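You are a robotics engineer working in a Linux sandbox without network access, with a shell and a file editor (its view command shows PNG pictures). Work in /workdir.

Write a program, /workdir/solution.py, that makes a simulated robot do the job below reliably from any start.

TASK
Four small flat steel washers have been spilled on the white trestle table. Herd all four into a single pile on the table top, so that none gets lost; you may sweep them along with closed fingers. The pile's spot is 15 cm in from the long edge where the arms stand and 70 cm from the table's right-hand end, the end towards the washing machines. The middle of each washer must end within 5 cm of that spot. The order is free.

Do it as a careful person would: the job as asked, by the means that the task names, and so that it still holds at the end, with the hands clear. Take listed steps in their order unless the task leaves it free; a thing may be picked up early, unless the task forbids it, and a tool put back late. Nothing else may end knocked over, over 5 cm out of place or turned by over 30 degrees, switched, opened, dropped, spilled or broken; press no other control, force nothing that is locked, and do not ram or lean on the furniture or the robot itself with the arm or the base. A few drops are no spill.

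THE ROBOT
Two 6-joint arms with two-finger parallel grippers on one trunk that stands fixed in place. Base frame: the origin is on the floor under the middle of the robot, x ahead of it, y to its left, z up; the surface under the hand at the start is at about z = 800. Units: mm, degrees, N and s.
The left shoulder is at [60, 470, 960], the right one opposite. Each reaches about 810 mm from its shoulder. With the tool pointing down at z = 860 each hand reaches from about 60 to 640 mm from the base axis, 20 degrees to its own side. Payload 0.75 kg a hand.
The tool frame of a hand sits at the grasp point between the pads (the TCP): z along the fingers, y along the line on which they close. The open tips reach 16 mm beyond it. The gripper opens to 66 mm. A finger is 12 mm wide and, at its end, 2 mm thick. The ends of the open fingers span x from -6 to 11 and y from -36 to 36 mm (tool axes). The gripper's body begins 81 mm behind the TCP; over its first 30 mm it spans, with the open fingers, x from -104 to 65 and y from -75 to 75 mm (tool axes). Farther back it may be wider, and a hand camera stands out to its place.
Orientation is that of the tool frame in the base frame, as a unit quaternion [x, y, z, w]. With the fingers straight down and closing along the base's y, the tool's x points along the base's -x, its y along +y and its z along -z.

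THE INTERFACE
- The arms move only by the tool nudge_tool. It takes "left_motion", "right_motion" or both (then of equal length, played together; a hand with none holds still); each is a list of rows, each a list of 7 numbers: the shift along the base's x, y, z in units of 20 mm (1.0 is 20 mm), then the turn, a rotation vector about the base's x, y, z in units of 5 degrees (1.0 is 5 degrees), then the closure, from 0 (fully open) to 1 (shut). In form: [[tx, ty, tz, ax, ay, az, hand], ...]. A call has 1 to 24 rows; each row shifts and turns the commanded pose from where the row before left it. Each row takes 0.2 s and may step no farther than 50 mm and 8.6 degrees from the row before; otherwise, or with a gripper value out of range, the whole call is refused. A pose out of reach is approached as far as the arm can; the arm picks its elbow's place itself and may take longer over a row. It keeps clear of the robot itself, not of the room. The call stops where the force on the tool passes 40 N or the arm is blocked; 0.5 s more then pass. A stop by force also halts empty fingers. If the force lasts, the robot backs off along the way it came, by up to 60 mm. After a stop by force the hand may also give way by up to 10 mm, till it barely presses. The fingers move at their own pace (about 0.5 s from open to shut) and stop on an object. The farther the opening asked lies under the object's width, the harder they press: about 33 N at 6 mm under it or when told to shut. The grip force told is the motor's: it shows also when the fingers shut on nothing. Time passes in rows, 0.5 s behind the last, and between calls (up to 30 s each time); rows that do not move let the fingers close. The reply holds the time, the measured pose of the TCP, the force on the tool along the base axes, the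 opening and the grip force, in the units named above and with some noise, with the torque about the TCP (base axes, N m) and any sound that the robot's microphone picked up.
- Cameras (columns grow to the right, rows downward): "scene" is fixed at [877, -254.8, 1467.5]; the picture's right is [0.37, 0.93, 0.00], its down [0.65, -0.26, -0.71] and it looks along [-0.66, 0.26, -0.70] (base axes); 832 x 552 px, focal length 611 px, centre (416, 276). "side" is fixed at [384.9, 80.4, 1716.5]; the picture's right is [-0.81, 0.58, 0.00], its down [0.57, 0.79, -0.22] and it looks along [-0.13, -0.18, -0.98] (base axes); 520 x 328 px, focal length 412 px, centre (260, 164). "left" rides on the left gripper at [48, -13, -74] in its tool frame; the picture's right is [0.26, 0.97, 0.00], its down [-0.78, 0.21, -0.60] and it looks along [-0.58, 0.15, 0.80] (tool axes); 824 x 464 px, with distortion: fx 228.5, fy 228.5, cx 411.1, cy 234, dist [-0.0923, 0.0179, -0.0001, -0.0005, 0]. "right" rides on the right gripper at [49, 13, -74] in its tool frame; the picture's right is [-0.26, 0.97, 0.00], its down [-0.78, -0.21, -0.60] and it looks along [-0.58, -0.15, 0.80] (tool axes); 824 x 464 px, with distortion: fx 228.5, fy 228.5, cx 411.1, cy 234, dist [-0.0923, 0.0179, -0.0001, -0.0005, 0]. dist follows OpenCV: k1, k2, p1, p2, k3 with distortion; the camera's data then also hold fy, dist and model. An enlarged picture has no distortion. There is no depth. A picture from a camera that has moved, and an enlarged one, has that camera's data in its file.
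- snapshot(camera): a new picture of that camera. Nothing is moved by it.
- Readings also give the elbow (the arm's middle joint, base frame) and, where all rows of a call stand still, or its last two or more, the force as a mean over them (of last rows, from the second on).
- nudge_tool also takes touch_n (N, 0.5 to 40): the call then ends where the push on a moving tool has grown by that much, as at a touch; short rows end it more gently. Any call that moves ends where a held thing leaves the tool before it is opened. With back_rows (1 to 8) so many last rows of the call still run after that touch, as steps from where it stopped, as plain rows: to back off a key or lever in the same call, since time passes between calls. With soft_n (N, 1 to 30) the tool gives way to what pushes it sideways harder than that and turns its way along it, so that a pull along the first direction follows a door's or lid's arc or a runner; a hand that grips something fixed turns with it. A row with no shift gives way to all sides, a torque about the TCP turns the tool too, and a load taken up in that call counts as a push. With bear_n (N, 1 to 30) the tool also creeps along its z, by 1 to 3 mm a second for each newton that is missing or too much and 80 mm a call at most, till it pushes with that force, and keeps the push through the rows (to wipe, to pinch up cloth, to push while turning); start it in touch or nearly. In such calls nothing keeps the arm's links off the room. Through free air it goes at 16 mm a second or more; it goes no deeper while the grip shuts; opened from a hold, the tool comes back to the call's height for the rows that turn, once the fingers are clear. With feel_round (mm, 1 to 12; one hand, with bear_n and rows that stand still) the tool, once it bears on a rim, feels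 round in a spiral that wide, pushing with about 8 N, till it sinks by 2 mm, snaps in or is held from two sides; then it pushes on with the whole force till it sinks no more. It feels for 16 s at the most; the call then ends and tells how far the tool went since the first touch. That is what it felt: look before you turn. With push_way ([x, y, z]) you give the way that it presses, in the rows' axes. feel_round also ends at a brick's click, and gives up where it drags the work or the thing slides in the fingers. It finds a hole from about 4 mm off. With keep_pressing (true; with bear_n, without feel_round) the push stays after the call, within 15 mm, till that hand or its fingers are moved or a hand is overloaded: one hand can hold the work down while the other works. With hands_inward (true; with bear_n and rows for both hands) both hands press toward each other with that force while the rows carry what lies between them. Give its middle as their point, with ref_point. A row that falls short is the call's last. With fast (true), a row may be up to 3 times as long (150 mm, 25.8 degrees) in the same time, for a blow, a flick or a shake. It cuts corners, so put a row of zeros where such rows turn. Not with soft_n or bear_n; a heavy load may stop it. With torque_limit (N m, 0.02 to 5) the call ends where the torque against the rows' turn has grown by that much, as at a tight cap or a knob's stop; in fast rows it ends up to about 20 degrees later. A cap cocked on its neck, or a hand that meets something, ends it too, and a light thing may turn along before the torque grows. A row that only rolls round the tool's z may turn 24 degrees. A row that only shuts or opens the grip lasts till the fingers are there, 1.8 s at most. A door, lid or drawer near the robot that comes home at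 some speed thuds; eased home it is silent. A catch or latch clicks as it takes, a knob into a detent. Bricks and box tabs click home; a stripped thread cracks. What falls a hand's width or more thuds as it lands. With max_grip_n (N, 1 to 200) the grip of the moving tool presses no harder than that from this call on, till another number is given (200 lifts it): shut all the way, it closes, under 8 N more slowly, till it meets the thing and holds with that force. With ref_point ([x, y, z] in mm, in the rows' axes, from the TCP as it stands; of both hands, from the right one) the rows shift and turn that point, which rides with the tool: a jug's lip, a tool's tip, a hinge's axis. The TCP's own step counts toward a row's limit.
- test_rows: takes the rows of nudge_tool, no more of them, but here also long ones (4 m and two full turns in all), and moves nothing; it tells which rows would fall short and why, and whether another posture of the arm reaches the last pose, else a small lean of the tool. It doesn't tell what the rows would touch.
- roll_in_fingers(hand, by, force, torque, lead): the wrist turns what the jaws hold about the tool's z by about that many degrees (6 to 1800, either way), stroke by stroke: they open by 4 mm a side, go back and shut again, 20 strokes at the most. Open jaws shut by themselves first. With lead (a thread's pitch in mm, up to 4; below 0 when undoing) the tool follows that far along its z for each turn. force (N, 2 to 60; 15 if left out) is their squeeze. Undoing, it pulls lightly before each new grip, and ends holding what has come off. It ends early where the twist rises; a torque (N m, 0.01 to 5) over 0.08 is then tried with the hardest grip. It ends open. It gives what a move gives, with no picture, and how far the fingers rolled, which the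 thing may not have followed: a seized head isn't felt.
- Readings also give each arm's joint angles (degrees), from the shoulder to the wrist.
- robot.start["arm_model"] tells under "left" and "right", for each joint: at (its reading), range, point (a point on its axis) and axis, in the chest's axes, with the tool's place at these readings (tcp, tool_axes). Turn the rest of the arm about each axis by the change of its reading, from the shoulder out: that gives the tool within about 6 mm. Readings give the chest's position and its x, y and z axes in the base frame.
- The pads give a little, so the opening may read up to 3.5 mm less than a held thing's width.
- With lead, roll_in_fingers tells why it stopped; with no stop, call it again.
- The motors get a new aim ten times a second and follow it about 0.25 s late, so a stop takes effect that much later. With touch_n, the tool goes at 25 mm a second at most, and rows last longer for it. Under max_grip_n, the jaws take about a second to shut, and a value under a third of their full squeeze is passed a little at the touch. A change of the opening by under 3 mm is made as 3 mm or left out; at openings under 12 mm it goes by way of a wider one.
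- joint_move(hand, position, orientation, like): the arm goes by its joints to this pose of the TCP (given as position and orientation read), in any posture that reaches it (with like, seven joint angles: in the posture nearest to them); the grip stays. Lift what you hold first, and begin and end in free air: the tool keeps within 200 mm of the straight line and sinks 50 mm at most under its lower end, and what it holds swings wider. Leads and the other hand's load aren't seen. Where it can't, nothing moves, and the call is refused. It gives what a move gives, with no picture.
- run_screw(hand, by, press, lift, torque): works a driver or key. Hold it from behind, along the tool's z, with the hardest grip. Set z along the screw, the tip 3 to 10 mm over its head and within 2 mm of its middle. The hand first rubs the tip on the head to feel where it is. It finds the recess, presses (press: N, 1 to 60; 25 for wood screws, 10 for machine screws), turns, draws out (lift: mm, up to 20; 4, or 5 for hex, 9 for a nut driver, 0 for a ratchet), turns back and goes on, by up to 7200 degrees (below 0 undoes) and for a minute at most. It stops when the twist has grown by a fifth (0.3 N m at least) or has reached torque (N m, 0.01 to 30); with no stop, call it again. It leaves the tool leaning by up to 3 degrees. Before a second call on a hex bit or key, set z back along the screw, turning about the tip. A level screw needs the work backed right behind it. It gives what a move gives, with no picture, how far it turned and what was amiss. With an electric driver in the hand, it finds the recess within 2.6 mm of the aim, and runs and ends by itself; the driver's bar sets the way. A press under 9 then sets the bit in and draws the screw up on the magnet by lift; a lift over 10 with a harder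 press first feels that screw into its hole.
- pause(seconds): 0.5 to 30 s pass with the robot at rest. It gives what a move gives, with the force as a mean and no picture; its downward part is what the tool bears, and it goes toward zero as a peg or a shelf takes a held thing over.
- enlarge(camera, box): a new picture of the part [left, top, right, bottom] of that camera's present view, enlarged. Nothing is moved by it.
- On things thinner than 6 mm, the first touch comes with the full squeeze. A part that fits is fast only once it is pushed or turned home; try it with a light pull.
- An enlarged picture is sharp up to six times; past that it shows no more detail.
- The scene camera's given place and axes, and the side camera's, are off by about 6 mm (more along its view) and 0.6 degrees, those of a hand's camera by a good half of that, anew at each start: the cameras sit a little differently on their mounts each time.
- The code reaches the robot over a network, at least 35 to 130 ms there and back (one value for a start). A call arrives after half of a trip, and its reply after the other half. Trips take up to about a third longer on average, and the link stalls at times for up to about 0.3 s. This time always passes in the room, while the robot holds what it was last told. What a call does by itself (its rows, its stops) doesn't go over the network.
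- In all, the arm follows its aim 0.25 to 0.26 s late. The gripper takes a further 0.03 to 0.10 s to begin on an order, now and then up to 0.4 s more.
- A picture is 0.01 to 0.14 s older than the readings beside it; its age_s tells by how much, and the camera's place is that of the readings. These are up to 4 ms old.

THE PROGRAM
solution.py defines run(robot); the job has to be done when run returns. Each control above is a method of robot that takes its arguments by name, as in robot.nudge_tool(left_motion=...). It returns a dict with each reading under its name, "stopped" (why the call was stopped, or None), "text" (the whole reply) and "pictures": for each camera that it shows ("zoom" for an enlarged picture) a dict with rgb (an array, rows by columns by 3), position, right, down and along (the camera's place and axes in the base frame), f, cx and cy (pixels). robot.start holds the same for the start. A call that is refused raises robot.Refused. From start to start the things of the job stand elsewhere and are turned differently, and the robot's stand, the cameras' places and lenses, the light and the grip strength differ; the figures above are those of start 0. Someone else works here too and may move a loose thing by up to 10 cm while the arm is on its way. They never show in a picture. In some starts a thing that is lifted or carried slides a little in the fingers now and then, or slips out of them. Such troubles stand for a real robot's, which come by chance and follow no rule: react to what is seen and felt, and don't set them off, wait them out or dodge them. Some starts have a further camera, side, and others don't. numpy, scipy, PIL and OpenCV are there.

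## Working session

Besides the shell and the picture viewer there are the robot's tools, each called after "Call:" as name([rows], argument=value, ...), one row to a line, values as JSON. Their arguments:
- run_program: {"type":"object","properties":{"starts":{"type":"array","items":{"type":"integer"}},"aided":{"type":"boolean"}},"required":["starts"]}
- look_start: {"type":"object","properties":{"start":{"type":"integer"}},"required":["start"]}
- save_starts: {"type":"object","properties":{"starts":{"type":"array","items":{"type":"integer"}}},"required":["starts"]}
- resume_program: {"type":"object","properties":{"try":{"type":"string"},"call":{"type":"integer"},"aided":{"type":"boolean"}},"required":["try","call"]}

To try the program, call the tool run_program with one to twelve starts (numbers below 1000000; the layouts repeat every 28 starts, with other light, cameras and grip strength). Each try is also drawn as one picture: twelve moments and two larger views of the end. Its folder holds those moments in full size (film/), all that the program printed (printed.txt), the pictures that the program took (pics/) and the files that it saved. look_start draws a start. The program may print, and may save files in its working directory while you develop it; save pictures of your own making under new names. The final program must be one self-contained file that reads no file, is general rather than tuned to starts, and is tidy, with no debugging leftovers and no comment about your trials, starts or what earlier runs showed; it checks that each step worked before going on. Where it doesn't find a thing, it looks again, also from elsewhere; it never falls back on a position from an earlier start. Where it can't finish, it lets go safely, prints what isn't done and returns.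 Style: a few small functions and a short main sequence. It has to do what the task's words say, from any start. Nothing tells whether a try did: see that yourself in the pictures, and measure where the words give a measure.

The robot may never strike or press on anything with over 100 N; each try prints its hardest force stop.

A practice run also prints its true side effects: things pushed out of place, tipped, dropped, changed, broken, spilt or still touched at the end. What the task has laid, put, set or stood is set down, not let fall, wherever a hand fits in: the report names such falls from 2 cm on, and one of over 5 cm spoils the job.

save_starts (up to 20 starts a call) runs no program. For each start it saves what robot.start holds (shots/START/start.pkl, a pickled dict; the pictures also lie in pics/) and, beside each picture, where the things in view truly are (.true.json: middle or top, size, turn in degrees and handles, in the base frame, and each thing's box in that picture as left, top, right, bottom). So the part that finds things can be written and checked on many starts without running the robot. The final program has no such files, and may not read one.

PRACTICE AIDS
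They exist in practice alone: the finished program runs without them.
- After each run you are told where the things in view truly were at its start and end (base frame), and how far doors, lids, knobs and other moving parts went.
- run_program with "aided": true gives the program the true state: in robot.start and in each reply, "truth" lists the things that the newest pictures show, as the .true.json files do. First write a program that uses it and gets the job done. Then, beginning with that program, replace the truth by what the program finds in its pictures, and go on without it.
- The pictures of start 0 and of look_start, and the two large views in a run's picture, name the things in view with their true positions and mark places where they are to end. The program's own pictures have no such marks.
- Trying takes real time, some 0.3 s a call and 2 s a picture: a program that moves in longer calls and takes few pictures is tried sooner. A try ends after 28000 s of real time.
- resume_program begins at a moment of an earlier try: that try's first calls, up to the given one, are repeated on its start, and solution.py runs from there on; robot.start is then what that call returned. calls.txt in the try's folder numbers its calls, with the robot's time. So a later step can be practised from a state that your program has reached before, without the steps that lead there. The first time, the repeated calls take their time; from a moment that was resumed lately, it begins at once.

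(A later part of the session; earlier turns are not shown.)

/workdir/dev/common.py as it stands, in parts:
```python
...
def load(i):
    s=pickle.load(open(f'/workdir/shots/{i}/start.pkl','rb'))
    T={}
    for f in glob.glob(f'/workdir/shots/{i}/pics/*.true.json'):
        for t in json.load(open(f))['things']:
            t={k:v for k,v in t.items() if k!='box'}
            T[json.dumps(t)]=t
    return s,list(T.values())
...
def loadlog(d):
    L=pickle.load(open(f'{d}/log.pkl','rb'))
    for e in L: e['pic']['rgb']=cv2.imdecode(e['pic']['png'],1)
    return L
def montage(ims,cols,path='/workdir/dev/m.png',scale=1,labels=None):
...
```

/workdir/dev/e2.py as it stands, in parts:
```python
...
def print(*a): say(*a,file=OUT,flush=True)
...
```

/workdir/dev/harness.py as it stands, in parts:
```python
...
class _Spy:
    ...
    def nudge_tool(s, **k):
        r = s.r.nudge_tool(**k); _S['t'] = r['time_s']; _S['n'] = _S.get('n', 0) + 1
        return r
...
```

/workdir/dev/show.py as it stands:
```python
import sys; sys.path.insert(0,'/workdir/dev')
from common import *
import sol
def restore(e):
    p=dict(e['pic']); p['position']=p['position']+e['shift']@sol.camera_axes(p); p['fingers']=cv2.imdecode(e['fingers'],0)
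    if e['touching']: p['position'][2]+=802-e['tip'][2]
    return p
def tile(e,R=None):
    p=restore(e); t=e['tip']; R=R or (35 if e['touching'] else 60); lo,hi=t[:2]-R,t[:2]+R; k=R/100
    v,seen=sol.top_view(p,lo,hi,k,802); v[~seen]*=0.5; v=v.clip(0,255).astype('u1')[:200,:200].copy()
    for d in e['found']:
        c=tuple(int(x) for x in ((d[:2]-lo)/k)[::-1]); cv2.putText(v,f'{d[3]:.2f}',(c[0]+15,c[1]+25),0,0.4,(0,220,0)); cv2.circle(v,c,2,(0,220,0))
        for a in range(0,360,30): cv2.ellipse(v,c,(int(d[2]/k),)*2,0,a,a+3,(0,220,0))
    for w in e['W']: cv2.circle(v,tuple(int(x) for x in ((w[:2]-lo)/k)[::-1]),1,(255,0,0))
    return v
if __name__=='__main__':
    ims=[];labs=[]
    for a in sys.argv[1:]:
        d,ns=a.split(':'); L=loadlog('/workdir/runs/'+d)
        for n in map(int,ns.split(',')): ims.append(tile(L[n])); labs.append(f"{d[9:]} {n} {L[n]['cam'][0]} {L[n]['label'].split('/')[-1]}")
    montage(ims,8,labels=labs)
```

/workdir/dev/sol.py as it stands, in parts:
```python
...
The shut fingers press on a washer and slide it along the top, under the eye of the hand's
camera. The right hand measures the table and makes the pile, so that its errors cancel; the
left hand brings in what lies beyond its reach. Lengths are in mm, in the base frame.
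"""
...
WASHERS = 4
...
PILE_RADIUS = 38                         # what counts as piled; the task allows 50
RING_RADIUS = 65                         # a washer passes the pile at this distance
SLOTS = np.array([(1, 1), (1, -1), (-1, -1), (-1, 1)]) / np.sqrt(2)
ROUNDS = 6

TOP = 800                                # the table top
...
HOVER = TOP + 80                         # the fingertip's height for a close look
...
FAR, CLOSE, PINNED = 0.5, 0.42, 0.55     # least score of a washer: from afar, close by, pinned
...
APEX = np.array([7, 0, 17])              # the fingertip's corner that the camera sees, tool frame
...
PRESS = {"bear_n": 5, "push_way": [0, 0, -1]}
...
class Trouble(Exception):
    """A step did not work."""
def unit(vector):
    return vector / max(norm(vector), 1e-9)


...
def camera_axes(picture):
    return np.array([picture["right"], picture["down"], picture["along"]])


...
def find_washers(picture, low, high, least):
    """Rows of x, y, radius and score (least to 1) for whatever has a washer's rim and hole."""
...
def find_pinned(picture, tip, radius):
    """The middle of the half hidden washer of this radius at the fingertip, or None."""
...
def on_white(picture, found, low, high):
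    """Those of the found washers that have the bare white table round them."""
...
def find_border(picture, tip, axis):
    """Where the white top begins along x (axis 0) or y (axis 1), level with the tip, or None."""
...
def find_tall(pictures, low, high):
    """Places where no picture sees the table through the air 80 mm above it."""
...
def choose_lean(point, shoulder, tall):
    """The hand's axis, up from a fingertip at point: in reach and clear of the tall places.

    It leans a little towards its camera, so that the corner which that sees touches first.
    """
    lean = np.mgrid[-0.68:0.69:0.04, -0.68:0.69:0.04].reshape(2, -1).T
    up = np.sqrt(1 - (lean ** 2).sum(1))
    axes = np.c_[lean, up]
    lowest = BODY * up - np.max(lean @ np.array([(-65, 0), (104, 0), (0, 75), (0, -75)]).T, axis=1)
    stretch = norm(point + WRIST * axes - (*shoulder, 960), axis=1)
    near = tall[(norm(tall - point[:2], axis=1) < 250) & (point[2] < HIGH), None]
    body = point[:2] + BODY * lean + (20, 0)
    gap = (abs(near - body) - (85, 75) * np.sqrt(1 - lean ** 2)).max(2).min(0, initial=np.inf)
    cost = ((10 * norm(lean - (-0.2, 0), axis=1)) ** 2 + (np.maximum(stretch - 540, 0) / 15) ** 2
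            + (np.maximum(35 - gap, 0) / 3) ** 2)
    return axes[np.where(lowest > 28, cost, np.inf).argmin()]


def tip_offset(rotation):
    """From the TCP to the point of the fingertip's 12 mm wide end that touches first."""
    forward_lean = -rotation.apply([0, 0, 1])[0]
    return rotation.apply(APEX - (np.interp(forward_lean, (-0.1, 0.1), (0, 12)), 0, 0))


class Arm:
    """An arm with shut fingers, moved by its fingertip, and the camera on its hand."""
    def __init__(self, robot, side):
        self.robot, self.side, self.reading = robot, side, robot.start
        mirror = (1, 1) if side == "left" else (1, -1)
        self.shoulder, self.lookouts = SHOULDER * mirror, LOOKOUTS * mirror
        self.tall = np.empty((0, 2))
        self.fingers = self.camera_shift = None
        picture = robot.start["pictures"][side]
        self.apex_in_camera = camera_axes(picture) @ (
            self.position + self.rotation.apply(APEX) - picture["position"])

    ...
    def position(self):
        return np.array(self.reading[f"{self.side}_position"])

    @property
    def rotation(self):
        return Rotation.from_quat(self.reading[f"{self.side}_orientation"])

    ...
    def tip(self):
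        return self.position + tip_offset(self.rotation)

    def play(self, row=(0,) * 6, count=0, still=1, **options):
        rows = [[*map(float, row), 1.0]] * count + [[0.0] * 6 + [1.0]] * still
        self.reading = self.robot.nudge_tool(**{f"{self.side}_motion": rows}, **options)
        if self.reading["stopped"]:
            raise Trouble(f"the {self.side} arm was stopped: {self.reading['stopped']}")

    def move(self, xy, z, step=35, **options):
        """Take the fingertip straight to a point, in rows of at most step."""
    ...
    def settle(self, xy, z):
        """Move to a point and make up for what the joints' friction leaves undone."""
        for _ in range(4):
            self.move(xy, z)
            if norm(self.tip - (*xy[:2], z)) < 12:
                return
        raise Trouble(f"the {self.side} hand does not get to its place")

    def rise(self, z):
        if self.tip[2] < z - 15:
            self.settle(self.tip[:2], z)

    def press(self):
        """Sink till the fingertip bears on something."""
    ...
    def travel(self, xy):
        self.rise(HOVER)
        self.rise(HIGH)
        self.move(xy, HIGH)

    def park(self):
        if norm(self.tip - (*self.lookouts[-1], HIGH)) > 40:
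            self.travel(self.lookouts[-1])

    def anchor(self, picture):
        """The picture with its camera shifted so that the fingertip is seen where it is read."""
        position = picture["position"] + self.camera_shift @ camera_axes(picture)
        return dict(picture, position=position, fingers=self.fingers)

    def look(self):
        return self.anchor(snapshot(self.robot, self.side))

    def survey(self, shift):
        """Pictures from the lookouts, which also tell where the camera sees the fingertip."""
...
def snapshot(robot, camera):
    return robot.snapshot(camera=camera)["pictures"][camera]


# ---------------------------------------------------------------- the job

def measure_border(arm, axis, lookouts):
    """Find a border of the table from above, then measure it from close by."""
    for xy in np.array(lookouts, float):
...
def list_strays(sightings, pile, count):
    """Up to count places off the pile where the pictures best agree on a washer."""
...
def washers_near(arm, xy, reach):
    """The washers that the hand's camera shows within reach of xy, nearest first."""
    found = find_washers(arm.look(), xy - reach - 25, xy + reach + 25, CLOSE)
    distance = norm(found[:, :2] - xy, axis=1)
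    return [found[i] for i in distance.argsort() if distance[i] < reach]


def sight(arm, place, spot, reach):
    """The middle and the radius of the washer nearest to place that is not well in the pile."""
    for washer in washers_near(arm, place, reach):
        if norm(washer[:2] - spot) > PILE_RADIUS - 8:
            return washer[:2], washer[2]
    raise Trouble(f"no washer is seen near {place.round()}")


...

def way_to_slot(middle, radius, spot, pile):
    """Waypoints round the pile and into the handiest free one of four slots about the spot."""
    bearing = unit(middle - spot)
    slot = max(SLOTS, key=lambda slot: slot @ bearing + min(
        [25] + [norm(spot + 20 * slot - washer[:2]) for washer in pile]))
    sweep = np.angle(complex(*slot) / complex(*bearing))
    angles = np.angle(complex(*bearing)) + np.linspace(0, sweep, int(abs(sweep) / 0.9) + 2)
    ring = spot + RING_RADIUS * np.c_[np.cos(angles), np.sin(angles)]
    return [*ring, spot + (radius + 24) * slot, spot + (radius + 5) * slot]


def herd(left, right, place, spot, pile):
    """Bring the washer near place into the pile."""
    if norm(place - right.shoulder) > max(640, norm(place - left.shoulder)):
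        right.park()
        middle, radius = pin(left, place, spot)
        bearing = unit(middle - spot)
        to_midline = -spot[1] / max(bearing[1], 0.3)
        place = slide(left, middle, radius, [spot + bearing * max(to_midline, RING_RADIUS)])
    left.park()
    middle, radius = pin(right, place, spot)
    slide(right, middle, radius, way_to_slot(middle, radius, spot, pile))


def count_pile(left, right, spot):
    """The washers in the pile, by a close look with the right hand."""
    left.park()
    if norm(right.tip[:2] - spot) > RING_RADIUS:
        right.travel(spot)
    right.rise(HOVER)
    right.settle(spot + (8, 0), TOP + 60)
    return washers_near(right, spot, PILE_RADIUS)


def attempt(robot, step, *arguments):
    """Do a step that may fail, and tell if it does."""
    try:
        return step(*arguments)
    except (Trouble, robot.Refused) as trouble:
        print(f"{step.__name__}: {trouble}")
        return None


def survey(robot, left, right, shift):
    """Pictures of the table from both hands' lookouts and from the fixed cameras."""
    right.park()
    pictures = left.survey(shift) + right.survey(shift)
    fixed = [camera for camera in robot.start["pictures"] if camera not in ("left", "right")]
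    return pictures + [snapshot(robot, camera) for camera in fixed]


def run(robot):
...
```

```bash
cd /workdir; cat > dev/v14.py <<'E'
import sys; sys.path.insert(0,'/workdir/dev')
from common import *
L=loadlog('/workdir/runs/010_start14')
montage([L[n]['pic']['rgb'] for n in (23,60,72,84,85,99)],2,labels=[23,60,72,84,85,99],scale=0.9)
E
python dev/v14.py; cp dev/m.png dev/m2.png; python dev/show.py 010_start14:23,60,72,84,85,99,100,101 010_start41:46,47 010_start9:52,53 010_start12:25,26 009_start16:42,43; grep -B1 -E '^(23|60|72|84|85|99|100|101) ' runs/010_start14/out.txt | cut -c1-150
```

```text
    herd/pin right [ 273. -306.  880.] err [-3.5 -3.9  2.4] lean [0.51 0.16] F [-12.  -6.  -1.]
23 herd/pin right tip [ 269.5 -310.   882.4] found [] true [[304.0, -322.0, 34.0]]
--
    herd/pin right [ 281. -302.  880.] err [-2.9 -6.7  1.2] lean [0.44 0.28] F [-12.  -8.  -1.]
60 herd/pin right tip [ 277.6 -308.7  881.2] found [] true [[304.0, -322.0, 34.0]]
--
    herd/pin right [ 292. -289.  880.] err [-6.2 -3.4  3.8] lean [0.32 0.12] F [-10.  -6.  -0.]
72 herd/pin right tip [ 285.6 -292.5  883.8] found [] true [[304.0, -322.0, 34.0]]
--
    herd/pin right [ 294. -327.  880.] err [-4.5 -4.9  1.9] lean [0.43 0.4 ] F [-11.  -9.  -1.]
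84 herd/pin right tip [ 289.3 -331.9  881.9] found [[290.07, -310.58, 16.26, 0.95]] true [[304.0, -322.0, 34.0]]
    herd/pin right [ 290. -311.  835.] err [ 1.  -0.3  2.5] lean [0.48 0.28] F [3. 1. 5.]
85 herd/pin right tip [ 291.1 -310.9  837.5] found [] true [[304.0, -322.0, 34.0]]
--
    herd/pin right [ 281. -302.  880.] err [-4.  -0.1  2.9] lean [-0.21  0.35] F [1. 1. 6.]
99 herd/pin right tip [ 276.9 -302.5  882.9] found [[280.93, -321.14, 15.79, 0.85]] true [[304.0, -322.0, 34.0]]
    herd/pin right [ 281. -321.  835.] err [1.2 0.8 4. ] lean [-0.2   0.48] F [2. 3. 6.]
100 herd/pin right tip [ 282.1 -320.3  839. ] found [[282.93, -324.64, 15.3, 0.91]] true [[304.0, -322.0, 34.0]]
    herd/pin right [ 283. -325.  808.] err [ 0.6 -1.8  0.4] lean [-0.2   0.52] F [0. 2. 6.]
101 herd/pin right tip [ 284.3 -325.9  796.5] found [[289.76, -333.4, 15.3, 0.0]] true [[304.0, -322.0, 34.0]]
```

View /workdir/dev/m2.png

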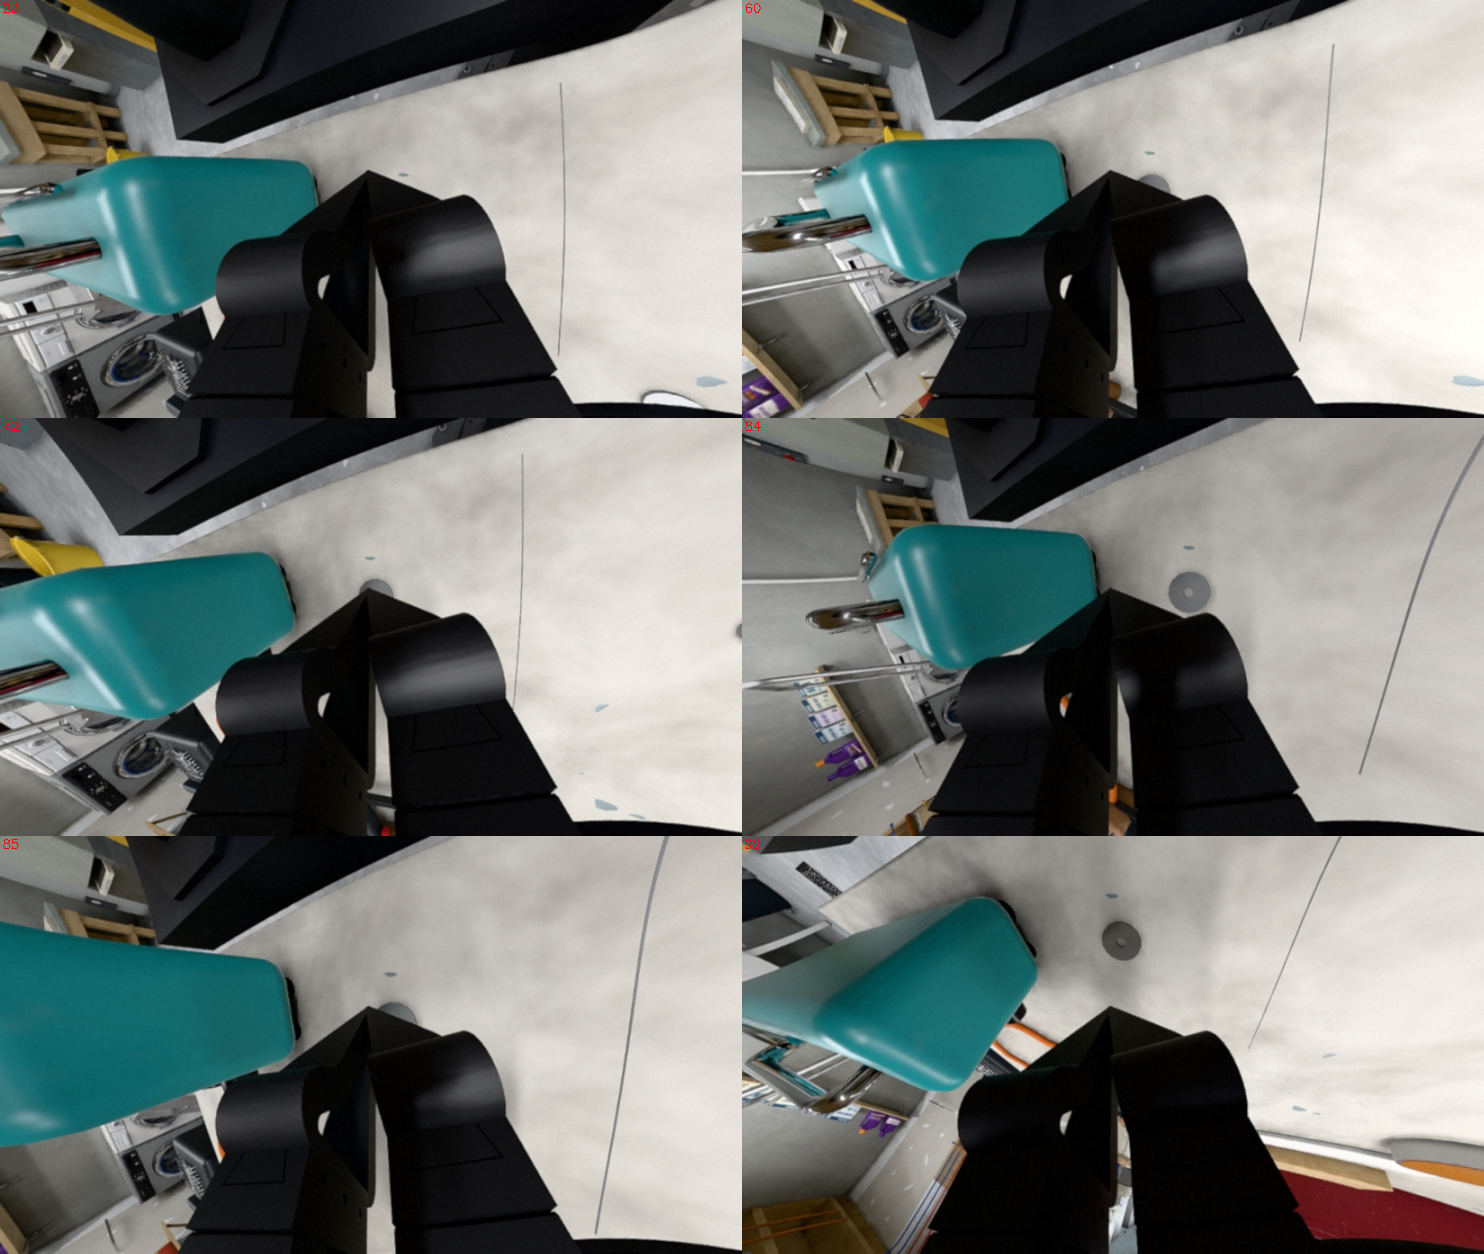

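View /workdir/dev/m.png

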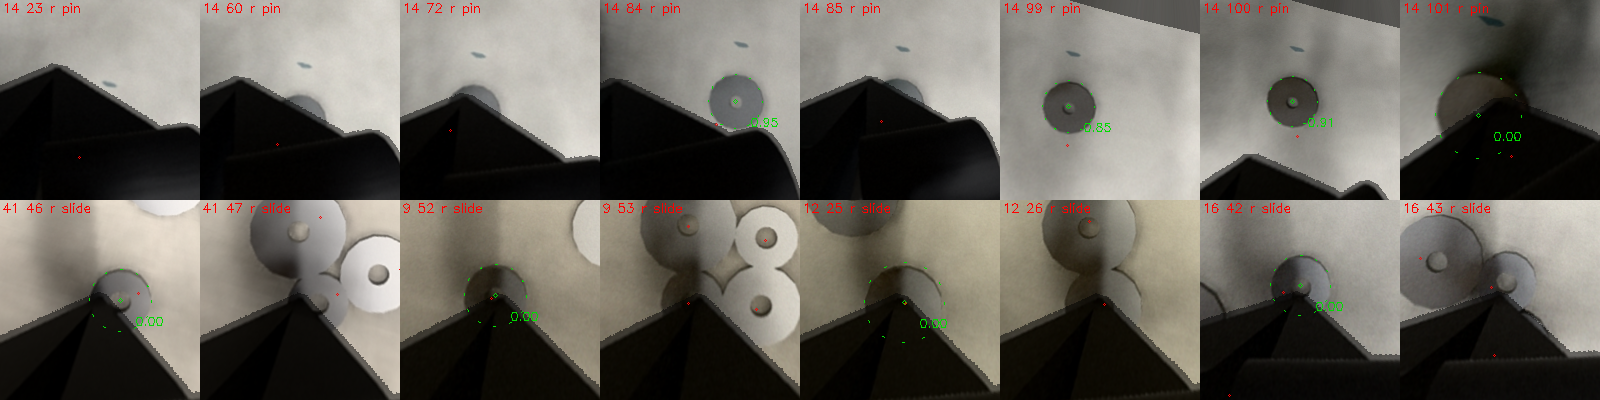

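```bash
cd /workdir; cat > dev/vt.py <<'E'
import sys; sys.path.insert(0,'/workdir/dev')
from common import *
import sol
s,T=load(14); print([t for t in T if t['name']=='radio'])
ims=[];labs=[]
for d in sorted(glob.glob('/workdir/runs/009*')+glob.glob('/workdir/runs/010*')):
    L=pickle.load(open(d+'/log.pkl','rb'))
    for e in L:
        if 'tall' not in e: continue
        top=np.array(e['table'][:2]); spot=top-(250,25); lo=spot-(170,470)
        im=np.full((180,310,3),255,np.uint8); f=lambda p: tuple(int(v) for v in ((np.asarray(p[:2])-lo)/3)[::-1])
        for c in e['tall']: cv2.circle(im,f(c),1,(120,120,120),-1)
        rc=spot+(-72,-480); cv2.rectangle(im,f(rc-(55,130)),f(rc+(55,130)),(0,160,160))
        for w in e['W']: cv2.circle(im,f(w),int(w[3]/6),(255,0,0))
        cv2.rectangle(im,(0,0),(309,179),0); ims.append(im); labs.append('              '+d.split('_')[-1])
montage(ims,5,labels=labs)
E
python dev/vt.py
```

```text
[{'name': 'radio', 'centre': [278.0, -530.0, 896.0], 'size': [260.0, 86.0, 192.0], 'yaw': 88.0, 'tilt': 0, 'foot_top_z': [800.0, 992.0], 'handles': [[278.0, -530.0, 984.0]]}]
```

View /workdir/dev/m.png

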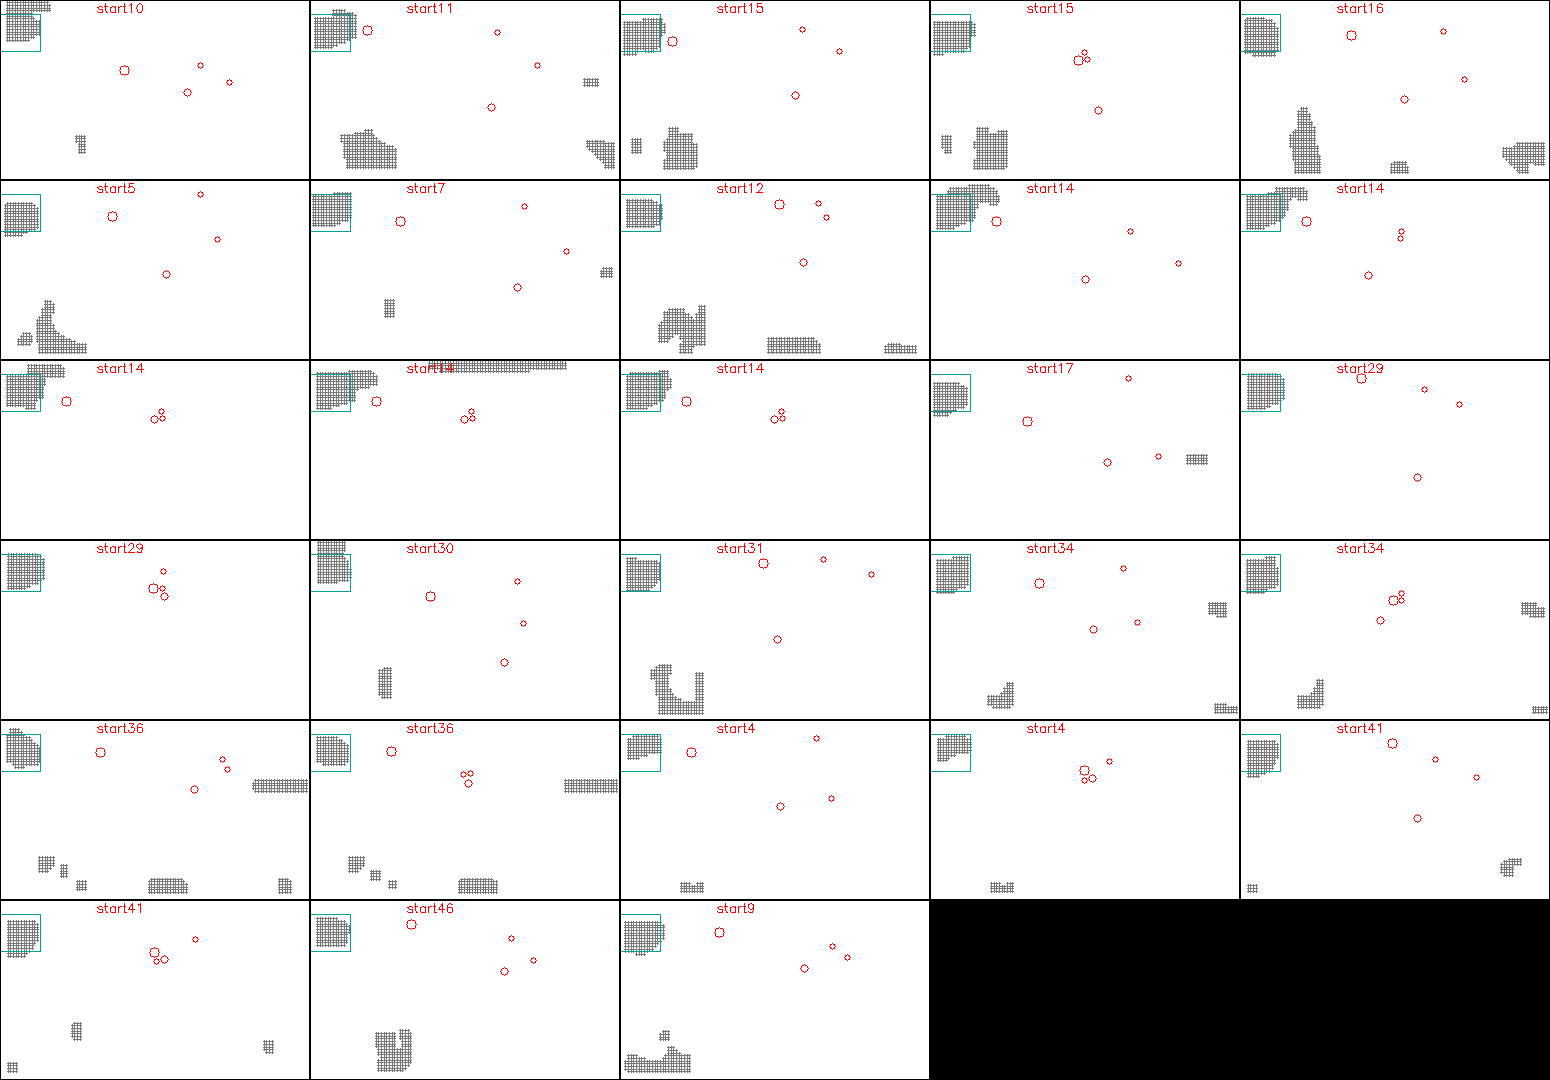

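```bash
cd /workdir; cat > dev/err.py <<'E'
import sys; sys.path.insert(0,'/workdir/dev')
from common import *
import sol,re
from numpy.linalg import norm
np.set_printoptions(precision=1,suppress=True,linewidth=200,sign=' ',floatmode='fixed')
rows={}
for d in sorted(glob.glob('/workdir/runs/009*')+glob.glob('/workdir/runs/010*')+['/workdir/runs/008_start0']):
    L=loadlog(d); st=int(d.split('start')[-1])
    spot=np.array(L[0]['table'][:2])-(250,25)
    m=re.search(r'spot err \[(.*?)\]',open(d+'/out.txt').read()); se=np.array(m.group(1).split(),float)
    def errs(f):
        E=[]
        for e in L:
            if 'found' in e and f(e):
                for w in e['found']:
                    if len(e['W'])==0: continue
                    k=norm(e['W'][:,:2]-w[:2],axis=1).argmin(); t=e['W'][k,:2]
                    if norm(t-spot)<130 and norm(t-w[:2])<30 and norm(w[:2]-e['tip'][:2])<35: E.append(w[:2]-t)
        return np.median(E,0) if E else np.full(2,np.nan)
    r0=errs(lambda e:e['cam']=='right' and e['touching'] and norm(e['tip'][:2]-spot)<75)
    r60=errs(lambda e:e['cam']=='right' and 'count' in e['label'])
    l0=errs(lambda e:e['cam']=='left' and e['touching'])
    fx={}
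    lo,hi=spot-(160,450),spot+(350,450)
    for e in L[6:8]:
        f=sol.find_washers(e['pic'],lo,hi,0.5); E=[]
        for t in e['W']:
            if len(f):
                dd=f[:,:2]-t[:2]; k=norm(dd,axis=1).argmin()
                if norm(dd[k])<30: E.append(dd[k])
        fx[e['cam']]=np.mean(E,0) if E else np.full(2,np.nan)
    b=[]
    for e in L[8:12]:
        p=dict(e['pic']); p['position']=p['position']+e['shift']@sol.camera_axes(p); p['fingers']=cv2.imdecode(e['fingers'],0)
        ax=len(b)//2; v=sol.find_border(p,e['tip'],ax); b.append(np.nan if v is None else v-(spot-(150,700))[ax])
    rows[st]=np.r_[b,r0,r60,l0,fx['scene'],fx['side']]
    print(f'{st%28:2d} edge hi/lo',np.array(b[:2]),'end hi/lo',np.array(b[2:]),'R0',r0,'R60',r60,'L0',l0,'scene',fx['scene'],'side',fx['side'],'tot',se-r0)
pickle.dump(rows,open('/workdir/dev/err.pkl','wb'))
E
python dev/err.py
```

```text
Traceback (most recent call last):
  File "/workdir/dev/err.py", line 34, in <module>
    p=dict(e['pic']); p['position']=p['position']+e['shift']@sol.camera_axes(p); p['fingers']=cv2.imdecode(e['fingers'],0)
                                                  ~^^^^^^^^^
KeyError: 'shift'
```

```bash
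cd /workdir; sed -i "s#+\['/workdir/runs/008_start0'\]##" dev/err.py; python dev/err.py
```

```text
10 edge hi/lo [-8.0 -1.7] end hi/lo [ 5.7  1.2] R0 [-3.3  0.7] R60 [-2.8  4.3] L0 [ 1.8  4.7] scene [ 0.9  1.3] side [-5.2  0.1] tot [ 1.3  0.3]
11 edge hi/lo [-18.8 -10.8] end hi/lo [ 5.5 -4.5] R0 [-6.0  1.8] R60 [-8.6  6.1] L0 [-4.6 -6.3] scene [ 6.0 -8.5] side [-0.4  3.5] tot [-5.0 -5.8]
15 edge hi/lo [-10.9  -7.2] end hi/lo [-3.4 -6.5] R0 [-4.8  3.5] R60 [-5.5  5.0] L0 [-4.4 -4.3] scene [ 3.4 -4.2] side [ nan  nan] tot [-2.2 -9.5]
16 edge hi/lo [ 12.5   4.6] end hi/lo [-16.1  -4.9] R0 [-2.8  5.6] R60 [ 3.2  3.1] L0 [-1.5 -0.3] scene [ 6.7  1.1] side [-7.8  2.2] tot [  7.8 -10.6]
 5 edge hi/lo [ 10.8   3.2] end hi/lo [-14.3  -4.2] R0 [-0.3  4.2] R60 [ 3.1  1.9] L0 [ -4.2 -10.7] scene [ -5.5 -12.3] side [-0.3 -3.2] tot [ 3.3 -8.2]
 7 edge hi/lo [-20.5 -16.2] end hi/lo [ -8.5 -10.2] R0 [-8.2 10.7] R60 [-10.7  16.3] L0 [-3.1 -1.2] scene [-6.9 -2.1] side [ 4.0  3.2] tot [ -7.8 -20.7]
12 edge hi/lo [-0.2  2.3] end hi/lo [ 2.5  1.2] R0 [ 0.4 -0.7] R60 [ 1.5 -0.3] L0 [ nan  nan] scene [-3.8  1.6] side [ 0.8 -2.6] tot [ 1.6  1.7]
14 edge hi/lo [-23.1  -8.3] end hi/lo [ 18.2   2.4] R0 [-3.5 -6.5] R60 [-7.3 -3.1] L0 [ 3.1  5.3] scene [-5.3 -0.4] side [-1.5  6.5] tot [-4.5  8.5]
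17 edge hi/lo [ 17.6   4.8] end hi/lo [-15.0  -6.3] R0 [-0.8  6.1] R60 [ 4.2  4.7] L0 [-0.1 -5.3] scene [-2.2 -5.5] side [-12.2   0.2] tot [  5.8 -12.1]
 1 edge hi/lo [-25.5  -7.1] end hi/lo [ 19.0   5.2] R0 [-0.3 -7.9] R60 [-8.3 -6.1] L0 [ nan  nan] scene [-12.6  -4.8] side [ 2.6 -1.1] tot [-6.7 12.9]
 2 edge hi/lo [-10.6  -1.8] end hi/lo [ 14.5   4.8] R0 [ 1.1 -5.8] R60 [-2.7 -1.1] L0 [ 1.7  5.2] scene [ 1.4  1.9] side [-1.1  5.4] tot [-3.1 10.8]
 3 edge hi/lo [ 15.5   5.6] end hi/lo [-6.3  2.6] R0 [ 1.9  0.7] R60 [ 3.8 -2.1] L0 [-1.3 -5.2] scene [ 7.9  7.2] side [ 1.2 -4.8] tot [ 4.1  2.3]
 6 edge hi/lo [-4.2  3.9] end hi/lo [ 5.5  3.5] R0 [ 3.7 -7.5] R60 [  0.4 -10.6] L0 [ 0.4  1.0] scene [-4.0 -1.7] side [-4.7  5.8] tot [  0.3  10.5]
 8 edge hi/lo [ 5.9  3.6] end hi/lo [ 2.6  3.6] R0 [ 0.9 -0.0] R60 [ 1.1 -0.5] L0 [-0.1 -5.3] scene [ 10.9   0.4] side [ 3.6 -7.2] tot [ 3.1  4.0]
 4 edge hi/lo [-4.0  0.5] end hi/lo [ 9.7  4.5] R0 [-0.0 -3.2] R60 [-0.6 -0.5] L0 [ 1.0  2.1] scene [-4.6  4.7] side [ 6.9  2.9] tot [ 0.0  8.2]
13 edge hi/lo [ 4.5  7.3] end hi/lo [ 4.0  5.0] R0 [ 3.5 -7.0] R60 [  3.1 -10.1] L0 [-3.4  7.0] scene [-5.4  1.6] side [ 2.0  0.2] tot [  3.5  12.0]
18 edge hi/lo [ 16.2   6.1] end hi/lo [-5.0  2.2] R0 [ 1.9  1.3] R60 [ 3.8  1.0] L0 [ 0.2  3.9] scene [-5.6 -9.9] side [-1.0  5.5] tot [ 4.1  0.7]
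 9 edge hi/lo [ 1.6  1.3] end hi/lo [-4.9 -2.9] R0 [-0.8  1.5] R60 [-0.2  0.8] L0 [ -5.2 -14.8] scene [-6.0  0.3] side [-5.8 -4.5] tot [ 1.8 -4.5]
```

```bash
cd /workdir; cat > dev/fx.py <<'E'
import sys; sys.path.insert(0,'/workdir/dev')
from common import *
import sol
from numpy.linalg import norm
np.set_printoptions(precision=1,suppress=True,linewidth=200)
R={'scene':[],'side':[]}; both=[]
for i in sorted(map(int,os.listdir('/workdir/shots'))):
    s,T=load(i); W=[np.array(t['centre'][:2]) for t in T if 'washer' in t['name']]
    for w in W:
        es=[]
        for c in R:
            p=s['pictures'][c]; f=sol.find_washers(p,w-50,w+50,sol.FAR)
            e=f[:,:2]-w; e=e[norm(e,axis=1)<28]
            R[c].append(np.r_[len(e),e.mean(0) if len(e) else (np.nan,np.nan)]); es+=list(e)
        both.append(np.r_[len(es),np.mean(es,0) if es else (np.nan,np.nan)])
R['both']=both
for c,r in R.items():
    r=np.array(r); print(c,np.bincount(r[:,0].astype(int)),'mean',np.nanmean(r[:,1:],0),'sd',np.nanstd(r[:,1:],0),'max',np.nanmax(abs(r[:,1:]),0))
R={'scene':[],'side':[]}
for d in sorted(glob.glob('/workdir/runs/009*')+glob.glob('/workdir/runs/010*')):
    L=loadlog(d); o=[]
    for e in L[6:8]:
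        for w in L[7]['W'][:,:2]:
            f=sol.find_washers(e['pic'],w-50,w+50,sol.FAR); x=f[:,:2]-w; x=x[norm(x,axis=1)<28]; o.append(str(x[:,1].round()))
        o.append('|')
    print(d[-7:],*o)
# disturbances
import re
for d in sorted(glob.glob('/workdir/runs/00[79]*')+glob.glob('/workdir/runs/010*')):
    L=pickle.load(open(d+'/log.pkl','rb'))
E
python dev/fx.py
```

```text
scene [  7 231   2] mean [-0.5 -1.8] sd [6.7 6.4] max [17.7 20.3]
side [ 18 218   4] mean [0.5 0.2] sd [5.3 4.4] max [14.5 13.2]
both [  1  23 210   6] mean [ 0.  -0.9] sd [4.6 4.7] max [13.3 18.9]
start10 [2.] [2.] [2.] [2.] | [-0.] [-0.] [1.] [-0.] |
start11 [-9.] [-14.] [-6.] [-6.] | [4.] [-0.] [4.] [7.] |
start15 [-5.] [-3.] [-3.] [-5.] | [] [] [] [] |
start16 [1.] [1.] [1.] [1.] | [2.] [2.] [1.] [2.] |
_start5 [-12.] [-15.] [-11.] [-10.] | [-5.] [-4.] [-4.] [-4.] |
_start7 [-1.] [0.] [-2.] [-5.] | [2.] [2.] [4.] [2.] |
start12 [1.] [2.] [5.] [-0.] | [-2.] [-4.] [-2.] [-2.] |
start14 [3.] [-5.] [-0.] [] | [7.] [] [6.] [] |
start17 [-4.] [-5.] [-6.] [-6.] | [1.] [1.] [1.] [1.] |
start29 [-5.] [-8.] [-3.] [-3.] | [-2.] [] [-0.] [-2.] |
start30 [2.] [0.] [3.] [3.] | [6.] [4.] [6.] [7.] |
start31 [7.] [9.] [8.] [4.] | [-5.] [-4.] [-4.] [-6.] |
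start34 [1.] [-3.] [-2.] [-1.] | [6.] [6.] [6.] [6.] |
start36 [2.] [-5.] [1.] [-12.   3.] | [-6.] [-8.] [-8.] [-8.] |
_start4 [] [4.] [5.] [6.] | [4.] [-0.] [2.] [4.] |
start41 [2.] [-1.] [1.] [4.] | [1.] [-0.] [1.] [1.] |
start46 [-10.] [-11.] [-9.] [-9.] | [4.] [6.] [1.] [] |
_start9 [0.] [1.] [0.] [0.] | [] [-4.] [-5.] [-5.] |
```

```bash
cd /workdir; cat > dev/dist.py <<'E'
import sys; sys.path.insert(0,'/workdir/dev')
from common import *
from numpy.linalg import norm
for d in sorted(glob.glob('/workdir/runs/00[789]*')+glob.glob('/workdir/runs/010*')):
    if not os.path.exists(d+'/log.pkl'): continue
    L=pickle.load(open(d+'/log.pkl','rb')); st=int(d.split('start')[-1])
    W0=np.array([t['centre'][:2] for t in load(st)[1] if 'washer' in t['name']])
    seen=[tuple(w) for w in W0]; out=[]
    for n,e in enumerate(L):
        for w in e.get('W',[]):
            if norm(np.array(seen)-w[:2],axis=1).min()>14 and not any(k in e.get('label','') for k in('slide','drag')) : out.append((n,e.get('label','')[-10:],w[[0,1,-1]].tolist()))
            seen.append(tuple(w[:2]))
    print(d[-11:],out[:3])
E
python dev/dist.py 2>&1 | cut -c1-220
```

```text
007_start10 []
007_start11 []
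Traceback (most recent call last):
  File "/workdir/dev/dist.py", line 11, in <module>
    if norm(np.array(seen)-w[:2],axis=1).min()>14 and not any(k in e.get('label','') for k in('slide','drag')) : out.append((n,e.get('label','')[-10:],w[[0,1,-1]].tolist()))
                                                                                                                                                       ~^^^^^^^^^^
TypeError: tuple indices must be integers or slices, not list
```

```bash
cd /workdir; cat > dev/cnt.py <<'E'
import sys; sys.path.insert(0,'/workdir/dev')
from common import *
import sol,re
from show import restore
from numpy.linalg import norm
np.set_printoptions(precision=2,suppress=True,linewidth=200)
for d in sorted(glob.glob('/workdir/runs/009*')+glob.glob('/workdir/runs/010*')):
    L=loadlog(d); o=[]; fa=[]
    for e in L:
        if 'count' in e['label'] and 'found' in e:
            c=e['tip'][:2]-(8,0); f=sol.find_washers(restore(e),c-63,c+63,0.1); f=f[norm(f[:,:2]-c,axis=1)<42]
            n=(norm(e['W'][:,:2]-c,axis=1)<50).sum(); s=np.sort(f[:,3])[::-1]
            if n: o.append(s[n-1] if len(s)>=n else 0)
            if len(s)>n: fa.append(s[n])
    print(d[-7:],'weakest true',np.array(o),'best false',np.array(fa))
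E
python dev/cnt.py
```

```text
start10 weakest true [0.86 0.75 0.47 0.6 ] best false [0.26 0.26 0.22]
start11 weakest true [0.87 0.71 0.73 0.61] best false [0.28 0.28 0.19 0.23]
start15 weakest true [0.79 0.84 0.74 0.6  0.59] best false [0.29 0.26 0.3  0.2  0.24]
start16 weakest true [0.83 0.76 0.68 0.69] best false [0.14 0.16 0.23 0.18]
_start5 weakest true [0.88 0.82 0.78 0.71] best false [0.22 0.22 0.16 0.15]
_start7 weakest true [0.78 0.72 0.71 0.68] best false [0.16 0.16 0.15 0.22]
start12 weakest true [0.87 0.74 0.69 0.66] best false [0.2  0.2  0.2  0.22]
start14 weakest true [0.84 0.85 0.78 0.65 0.71 0.65 0.67 0.63 0.64 0.6  0.69 0.65 0.62] best false [0.23 0.26 0.23 0.25 0.22 0.25 0.22 0.24 0.24 0.26 0.21 0.24 0.23 0.22]
start17 weakest true [0.84 0.73 0.69 0.55] best false [0.16 0.18 0.2  0.19]
start29 weakest true [0.74 0.73 0.73 0.74] best false [0.31 0.28 0.28 0.23 0.21]
start30 weakest true [0.84 0.62 0.66 0.66] best false [0.16 0.15 0.23 0.21]
start31 weakest true [0.79 0.74 0.7  0.66] best false [0.24 0.2  0.32 0.28]
start34 weakest true [0.92 0.89 0.69 0.75] best false [0.26 0.2  0.21 0.27 0.31]
start36 weakest true [0.78 0.77 0.76 0.62 0.58] best false [0.17 0.19 0.14 0.18 0.22]
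_start4 weakest true [0.92 0.9  0.69 0.75 0.66] best false [0.25 0.28 0.23 0.25 0.21]
start41 weakest true [0.81 0.78 0.8  0.64 0.66] best false [0.25 0.23 0.31 0.26 0.12]
start46 weakest true [0.84 0.81 0.73 0.61] best false [0.18 0.24 0.18 0.27]
_start9 weakest true [0.78 0.79 0.72 0.58] best false [0.16 0.26 0.18]
```

```bash
cd /workdir; cp dev/sol.py dev/sol_v1.py; python - <<'E'
s=open('dev/sol.py').read()
def rep(a,b):
    global s
    assert s.count(a)==1,(s.count(a),a); s=s.replace(a,b)
rep('''camera. The right hand measures the table and makes the pile, so that its errors cancel; the
left hand brings in what lies beyond its reach. Lengths are in mm, in the base frame.''','''camera. The right hand measures the table and makes the pile; the left hand brings in what lies
beyond its reach. Lengths are in mm, in the base frame.''')
rep('''    It leans a little towards its camera, so that the corner which that sees touches first.
''','''    Where it can, it leans away from its camera, which then sees what lies under the fingertip.
''')
rep('''    cost = ((10 * norm(lean - (-0.2, 0), axis=1)) ** 2 + (np.maximum(stretch - 540, 0) / 15) ** 2
            + (np.maximum(35 - gap, 0) / 3) ** 2)
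''','''    faults = (10 * norm(lean - (-0.2, 0), axis=1), 12 * (lean[:, 0] + 0.1),
              (stretch - 540) / 15, (35 - gap) / 3)
    cost = (np.maximum(faults, 0) ** 2).sum(0)
''')
rep('''def tip_offset(rotation):
    """From the TCP to the point of the fingertip's 12 mm wide end that touches first."""
    forward_lean = -rotation.apply([0, 0, 1])[0]
    return rotation.apply(APEX - (np.interp(forward_lean, (-0.1, 0.1), (0, 12)), 0, 0))
''','''def forward_lean(rotation):
    return -rotation.apply([0, 0, 1])[0]


def tip_offset(rotation):
    """From the TCP to the point of the fingertip's 12 mm wide end that touches first."""
    return rotation.apply(APEX - (np.interp(forward_lean(rotation), (-0.1, 0.1), (0, 12)), 0, 0))
''')
rep('''        self.tall = np.empty((0, 2))
''','''        self.tall, self.misreading = np.empty((0, 2)), np.zeros(3)
''')
rep('''        return np.array(self.reading[f"{self.side}_position"])
''','''        return self.reading[f"{self.side}_position"] - self.misreading
''')
rep('''        self.reading = self.robot.nudge_tool(**{f"{self.side}_motion": rows}, **options)
''','''        try:
            self.reading = self.robot.nudge_tool(**{f"{self.side}_motion": rows}, **options)
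        except self.robot.Refused as refusal:
            raise Trouble(f"a move of the {self.side} arm was refused: {refusal}")
''')
rep('''        position = picture["position"] + self.camera_shift @ camera_axes(picture)
        return dict(picture, position=position, fingers=self.fingers)
''','''        shift = self.camera_shift @ camera_axes(picture) - self.misreading
        return dict(picture, position=picture["position"] + shift, fingers=self.fingers)
''')
rep('''    return robot.snapshot(camera=camera)["pictures"][camera]
''','''    return robot.snapshot(camera=camera)["pictures"][camera]


def fixed_pictures(robot):
    return [snapshot(robot, camera) for camera in robot.start["pictures"]
            if camera not in ("left", "right")]
''')
i=s.index('def sight('); j=s.index('def way_to_slot')
s=s[:i]+'''def sight(arm, place, z, reach, spot):
    """From this height, the middle and the radius of the washer nearest place, off the pile."""
    arm.move(place, z)
    if forward_lean(arm.rotation) > 0:
        arm.move(place + (35, 0), z)
    for washer in washers_near(arm, place, reach):
        if norm(washer[:2] - spot) > PILE_RADIUS - 8:
            return washer[:2], washer[2]
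    raise Trouble(f"no washer is seen near {place.round()}")


def pin(arm, place, spot):
    """Press the fingertip on the washer near place; returns its middle and its radius."""
    arm.travel(place)
    middle, _ = sight(arm, place, HOVER, 80, spot)
    lead = np.zeros(2)
    for _ in range(4):
        expected = middle
        middle, radius = sight(arm, middle + lead, TOP + 35, 40, spot)
        if norm(middle - expected) > 12:
            continue
        arm.move(middle + lead, TOP + 8, step=6)
        arm.press()
        pinned = find_pinned(arm.look(), arm.tip, radius)
        if pinned is not None:
            if norm(pinned - arm.tip[:2]) < radius - 4.5:
                return pinned, radius
            lead += 0.7 * (pinned - arm.tip[:2])
        arm.rise(HOVER)
    raise Trouble("the fingertip did not come down on the washer")


def slide(arm, middle, radius, waypoints):
    """Slide the pinned washer through the waypoints, with a look at it before each short leg."""
    aims = [middle]
    for waypoint in waypoints:
        aims.extend(np.linspace(aims[-1], waypoint, int(norm(waypoint - aims[-1]) / 80) + 2)[1:])
    for aim in aims[1:]:
        middle = find_pinned(arm.look(), arm.tip, radius)
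        if middle is None or norm(middle - arm.tip[:2]) > radius:
            raise Trouble("the washer got out from under the fingertip")
        arm.move(arm.tip[:2] + aim - middle, arm.tip[2], step=10, **PRESS)
    arm.rise(HOVER)


def align(arm, place, spot):
    """Correct the arm's reading of y by where the fixed cameras see a washer that it touched."""
    middle, _ = pin(arm, place, spot)
    arm.park()
    errors = [middle[1] - washer[1] for picture in fixed_pictures(arm.robot)
              for washer in find_washers(picture, middle - 50, middle + 50, FAR)
              if norm(washer[:2] - middle) < 28]
    arm.misreading[1] += sum(errors) / (len(errors) + 0.5)


'''+s[j:]
i=s.index('def herd(')
s=s[:i]+'''def herd(left, right, place, spot, pile):
    """Bring the washer near place into the pile."""
    if norm(place - right.shoulder) > max(640, norm(place - left.shoulder)):
        right.park()
        middle, radius = pin(left, place, spot)
        bearing = unit(middle - spot)
        to_midline = -spot[1] / max(bearing[1], 0.3)
        place = spot + bearing * max(to_midline, RING_RADIUS)
        slide(left, middle, radius, [place])
    left.park()
    if not pile:
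        align(right, place, spot)
    middle, radius = pin(right, place, spot)
    slide(right, middle, radius, way_to_slot(middle, radius, spot, pile))


def count_pile(left, right, spot):
    """The washers in the pile, by a close look with the right hand."""
    left.park()
    if norm(right.tip[:2] - spot) > RING_RADIUS:
        right.travel(spot)
    right.rise(HOVER)
    right.settle(spot + (8, 0), TOP + 60)
    return washers_near(right, spot, PILE_RADIUS)


def find_strays(left, right, spot, pile, lap):
    """Survey the table, each lap from other places; returns where washers seem to lie."""
    shift = 15 * lap * np.array([np.cos(2 * lap), np.sin(2 * lap)])
    right.park()
    pictures = left.survey(shift) + right.survey(shift) + fixed_pictures(right.robot)
    low, high = spot - (160, 450), spot + (350, 450)
    tall = left.tall = right.tall = find_tall(pictures, low + (70, 0), high)
    sightings = [on_white(picture, find_washers(picture, low, high, FAR), low, high)
                 for picture in pictures]
    places = [place for place in list_strays(sightings, pile, WASHERS - len(pile) + lap)
              if (norm(tall - place, axis=1) > 8).all()]
    return sorted(places, key=lambda place: norm(place - spot))


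def attempt(step, *arguments):
    """Do a step that may fail, and tell if it does."""
    try:
        return step(*arguments)
    except Trouble as trouble:
        print(f"{step.__name__}: {trouble}")
        return None


def make_pile(left, right):
    """Herd washers till all are seen in the pile or the laps are used up; returns the pile."""
    spot, pile = None, []
    for lap in range(LAPS):
        if spot is None:
            spot = attempt(measure_spot, left, right)
        if spot is None:
            continue
        for place in attempt(find_strays, left, right, spot, pile, lap) or []:
            attempt(herd, left, right, place, spot, pile)
            pile = attempt(count_pile, left, right, spot) or []
            if len(pile) >= WASHERS:
                return pile
    return pile


def run(robot):
    left, right = Arm(robot, "left"), Arm(robot, "right")
    pile = make_pile(left, right)
    attempt(left.park)
    attempt(right.park)
    if len(pile) >= WASHERS:
        print("Done: all four washers lie in the pile.")
    else:
        print(f"Not done: only {len(pile)} of the {WASHERS} washers were seen in the pile.")
'''
s=s.replace('ROUNDS = 6','LAPS = 6')
open('dev/sol.py','w').write(s)
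E
grep -n "def survey" -A20 dev/sol.py; grep -n "def measure_spot" -A8 dev/sol.py
```

```text
285:    def survey(self, shift):
286-        """Pictures from the lookouts, which also tell where the camera sees the fingertip."""
287-        self.play(still=3)
288-        if self.reading[f"{self.side}_gripper_width"] > 4:
289-            raise Trouble(f"the {self.side} fingers do not shut")
290-        pictures = []
291-        for xy in self.lookouts:
292-            self.travel(xy + shift)
293-            pictures.append(snapshot(self.robot, self.side))
294-        self.park()
295-        apex, focal = self.apex_in_camera, pictures[0]["f"]
296-        centre = np.array([pictures[0]["cx"], pictures[0]["cy"]])
297-        if self.fingers is None:
298-            self.fingers, pixel = find_fingers(pictures, centre + focal * apex[:2] / apex[2])
299-            ray = unit(np.r_[pixel - centre, focal])
300-            self.camera_shift = apex - ray * (ray @ apex)
301-        return [self.anchor(picture) for picture in pictures]
302-
303-
304-def snapshot(robot, camera):
305-    return robot.snapshot(camera=camera)["pictures"][camera]
331:def measure_spot(arm):
332-    edge = measure_border(arm, 0, [(240, -100), (330, -160), (200, -40)])
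333-    end = measure_border(arm, 1, [(edge + 240, y) for y in (-740, -620, -860)])
334-    arm.park()
335-    return np.array([edge, end]) + SPOT_FROM_CORNER
336-
337-
338-def strike_off(found, place):
339-    """One picture's washers without the one that it shows for this place."""
```

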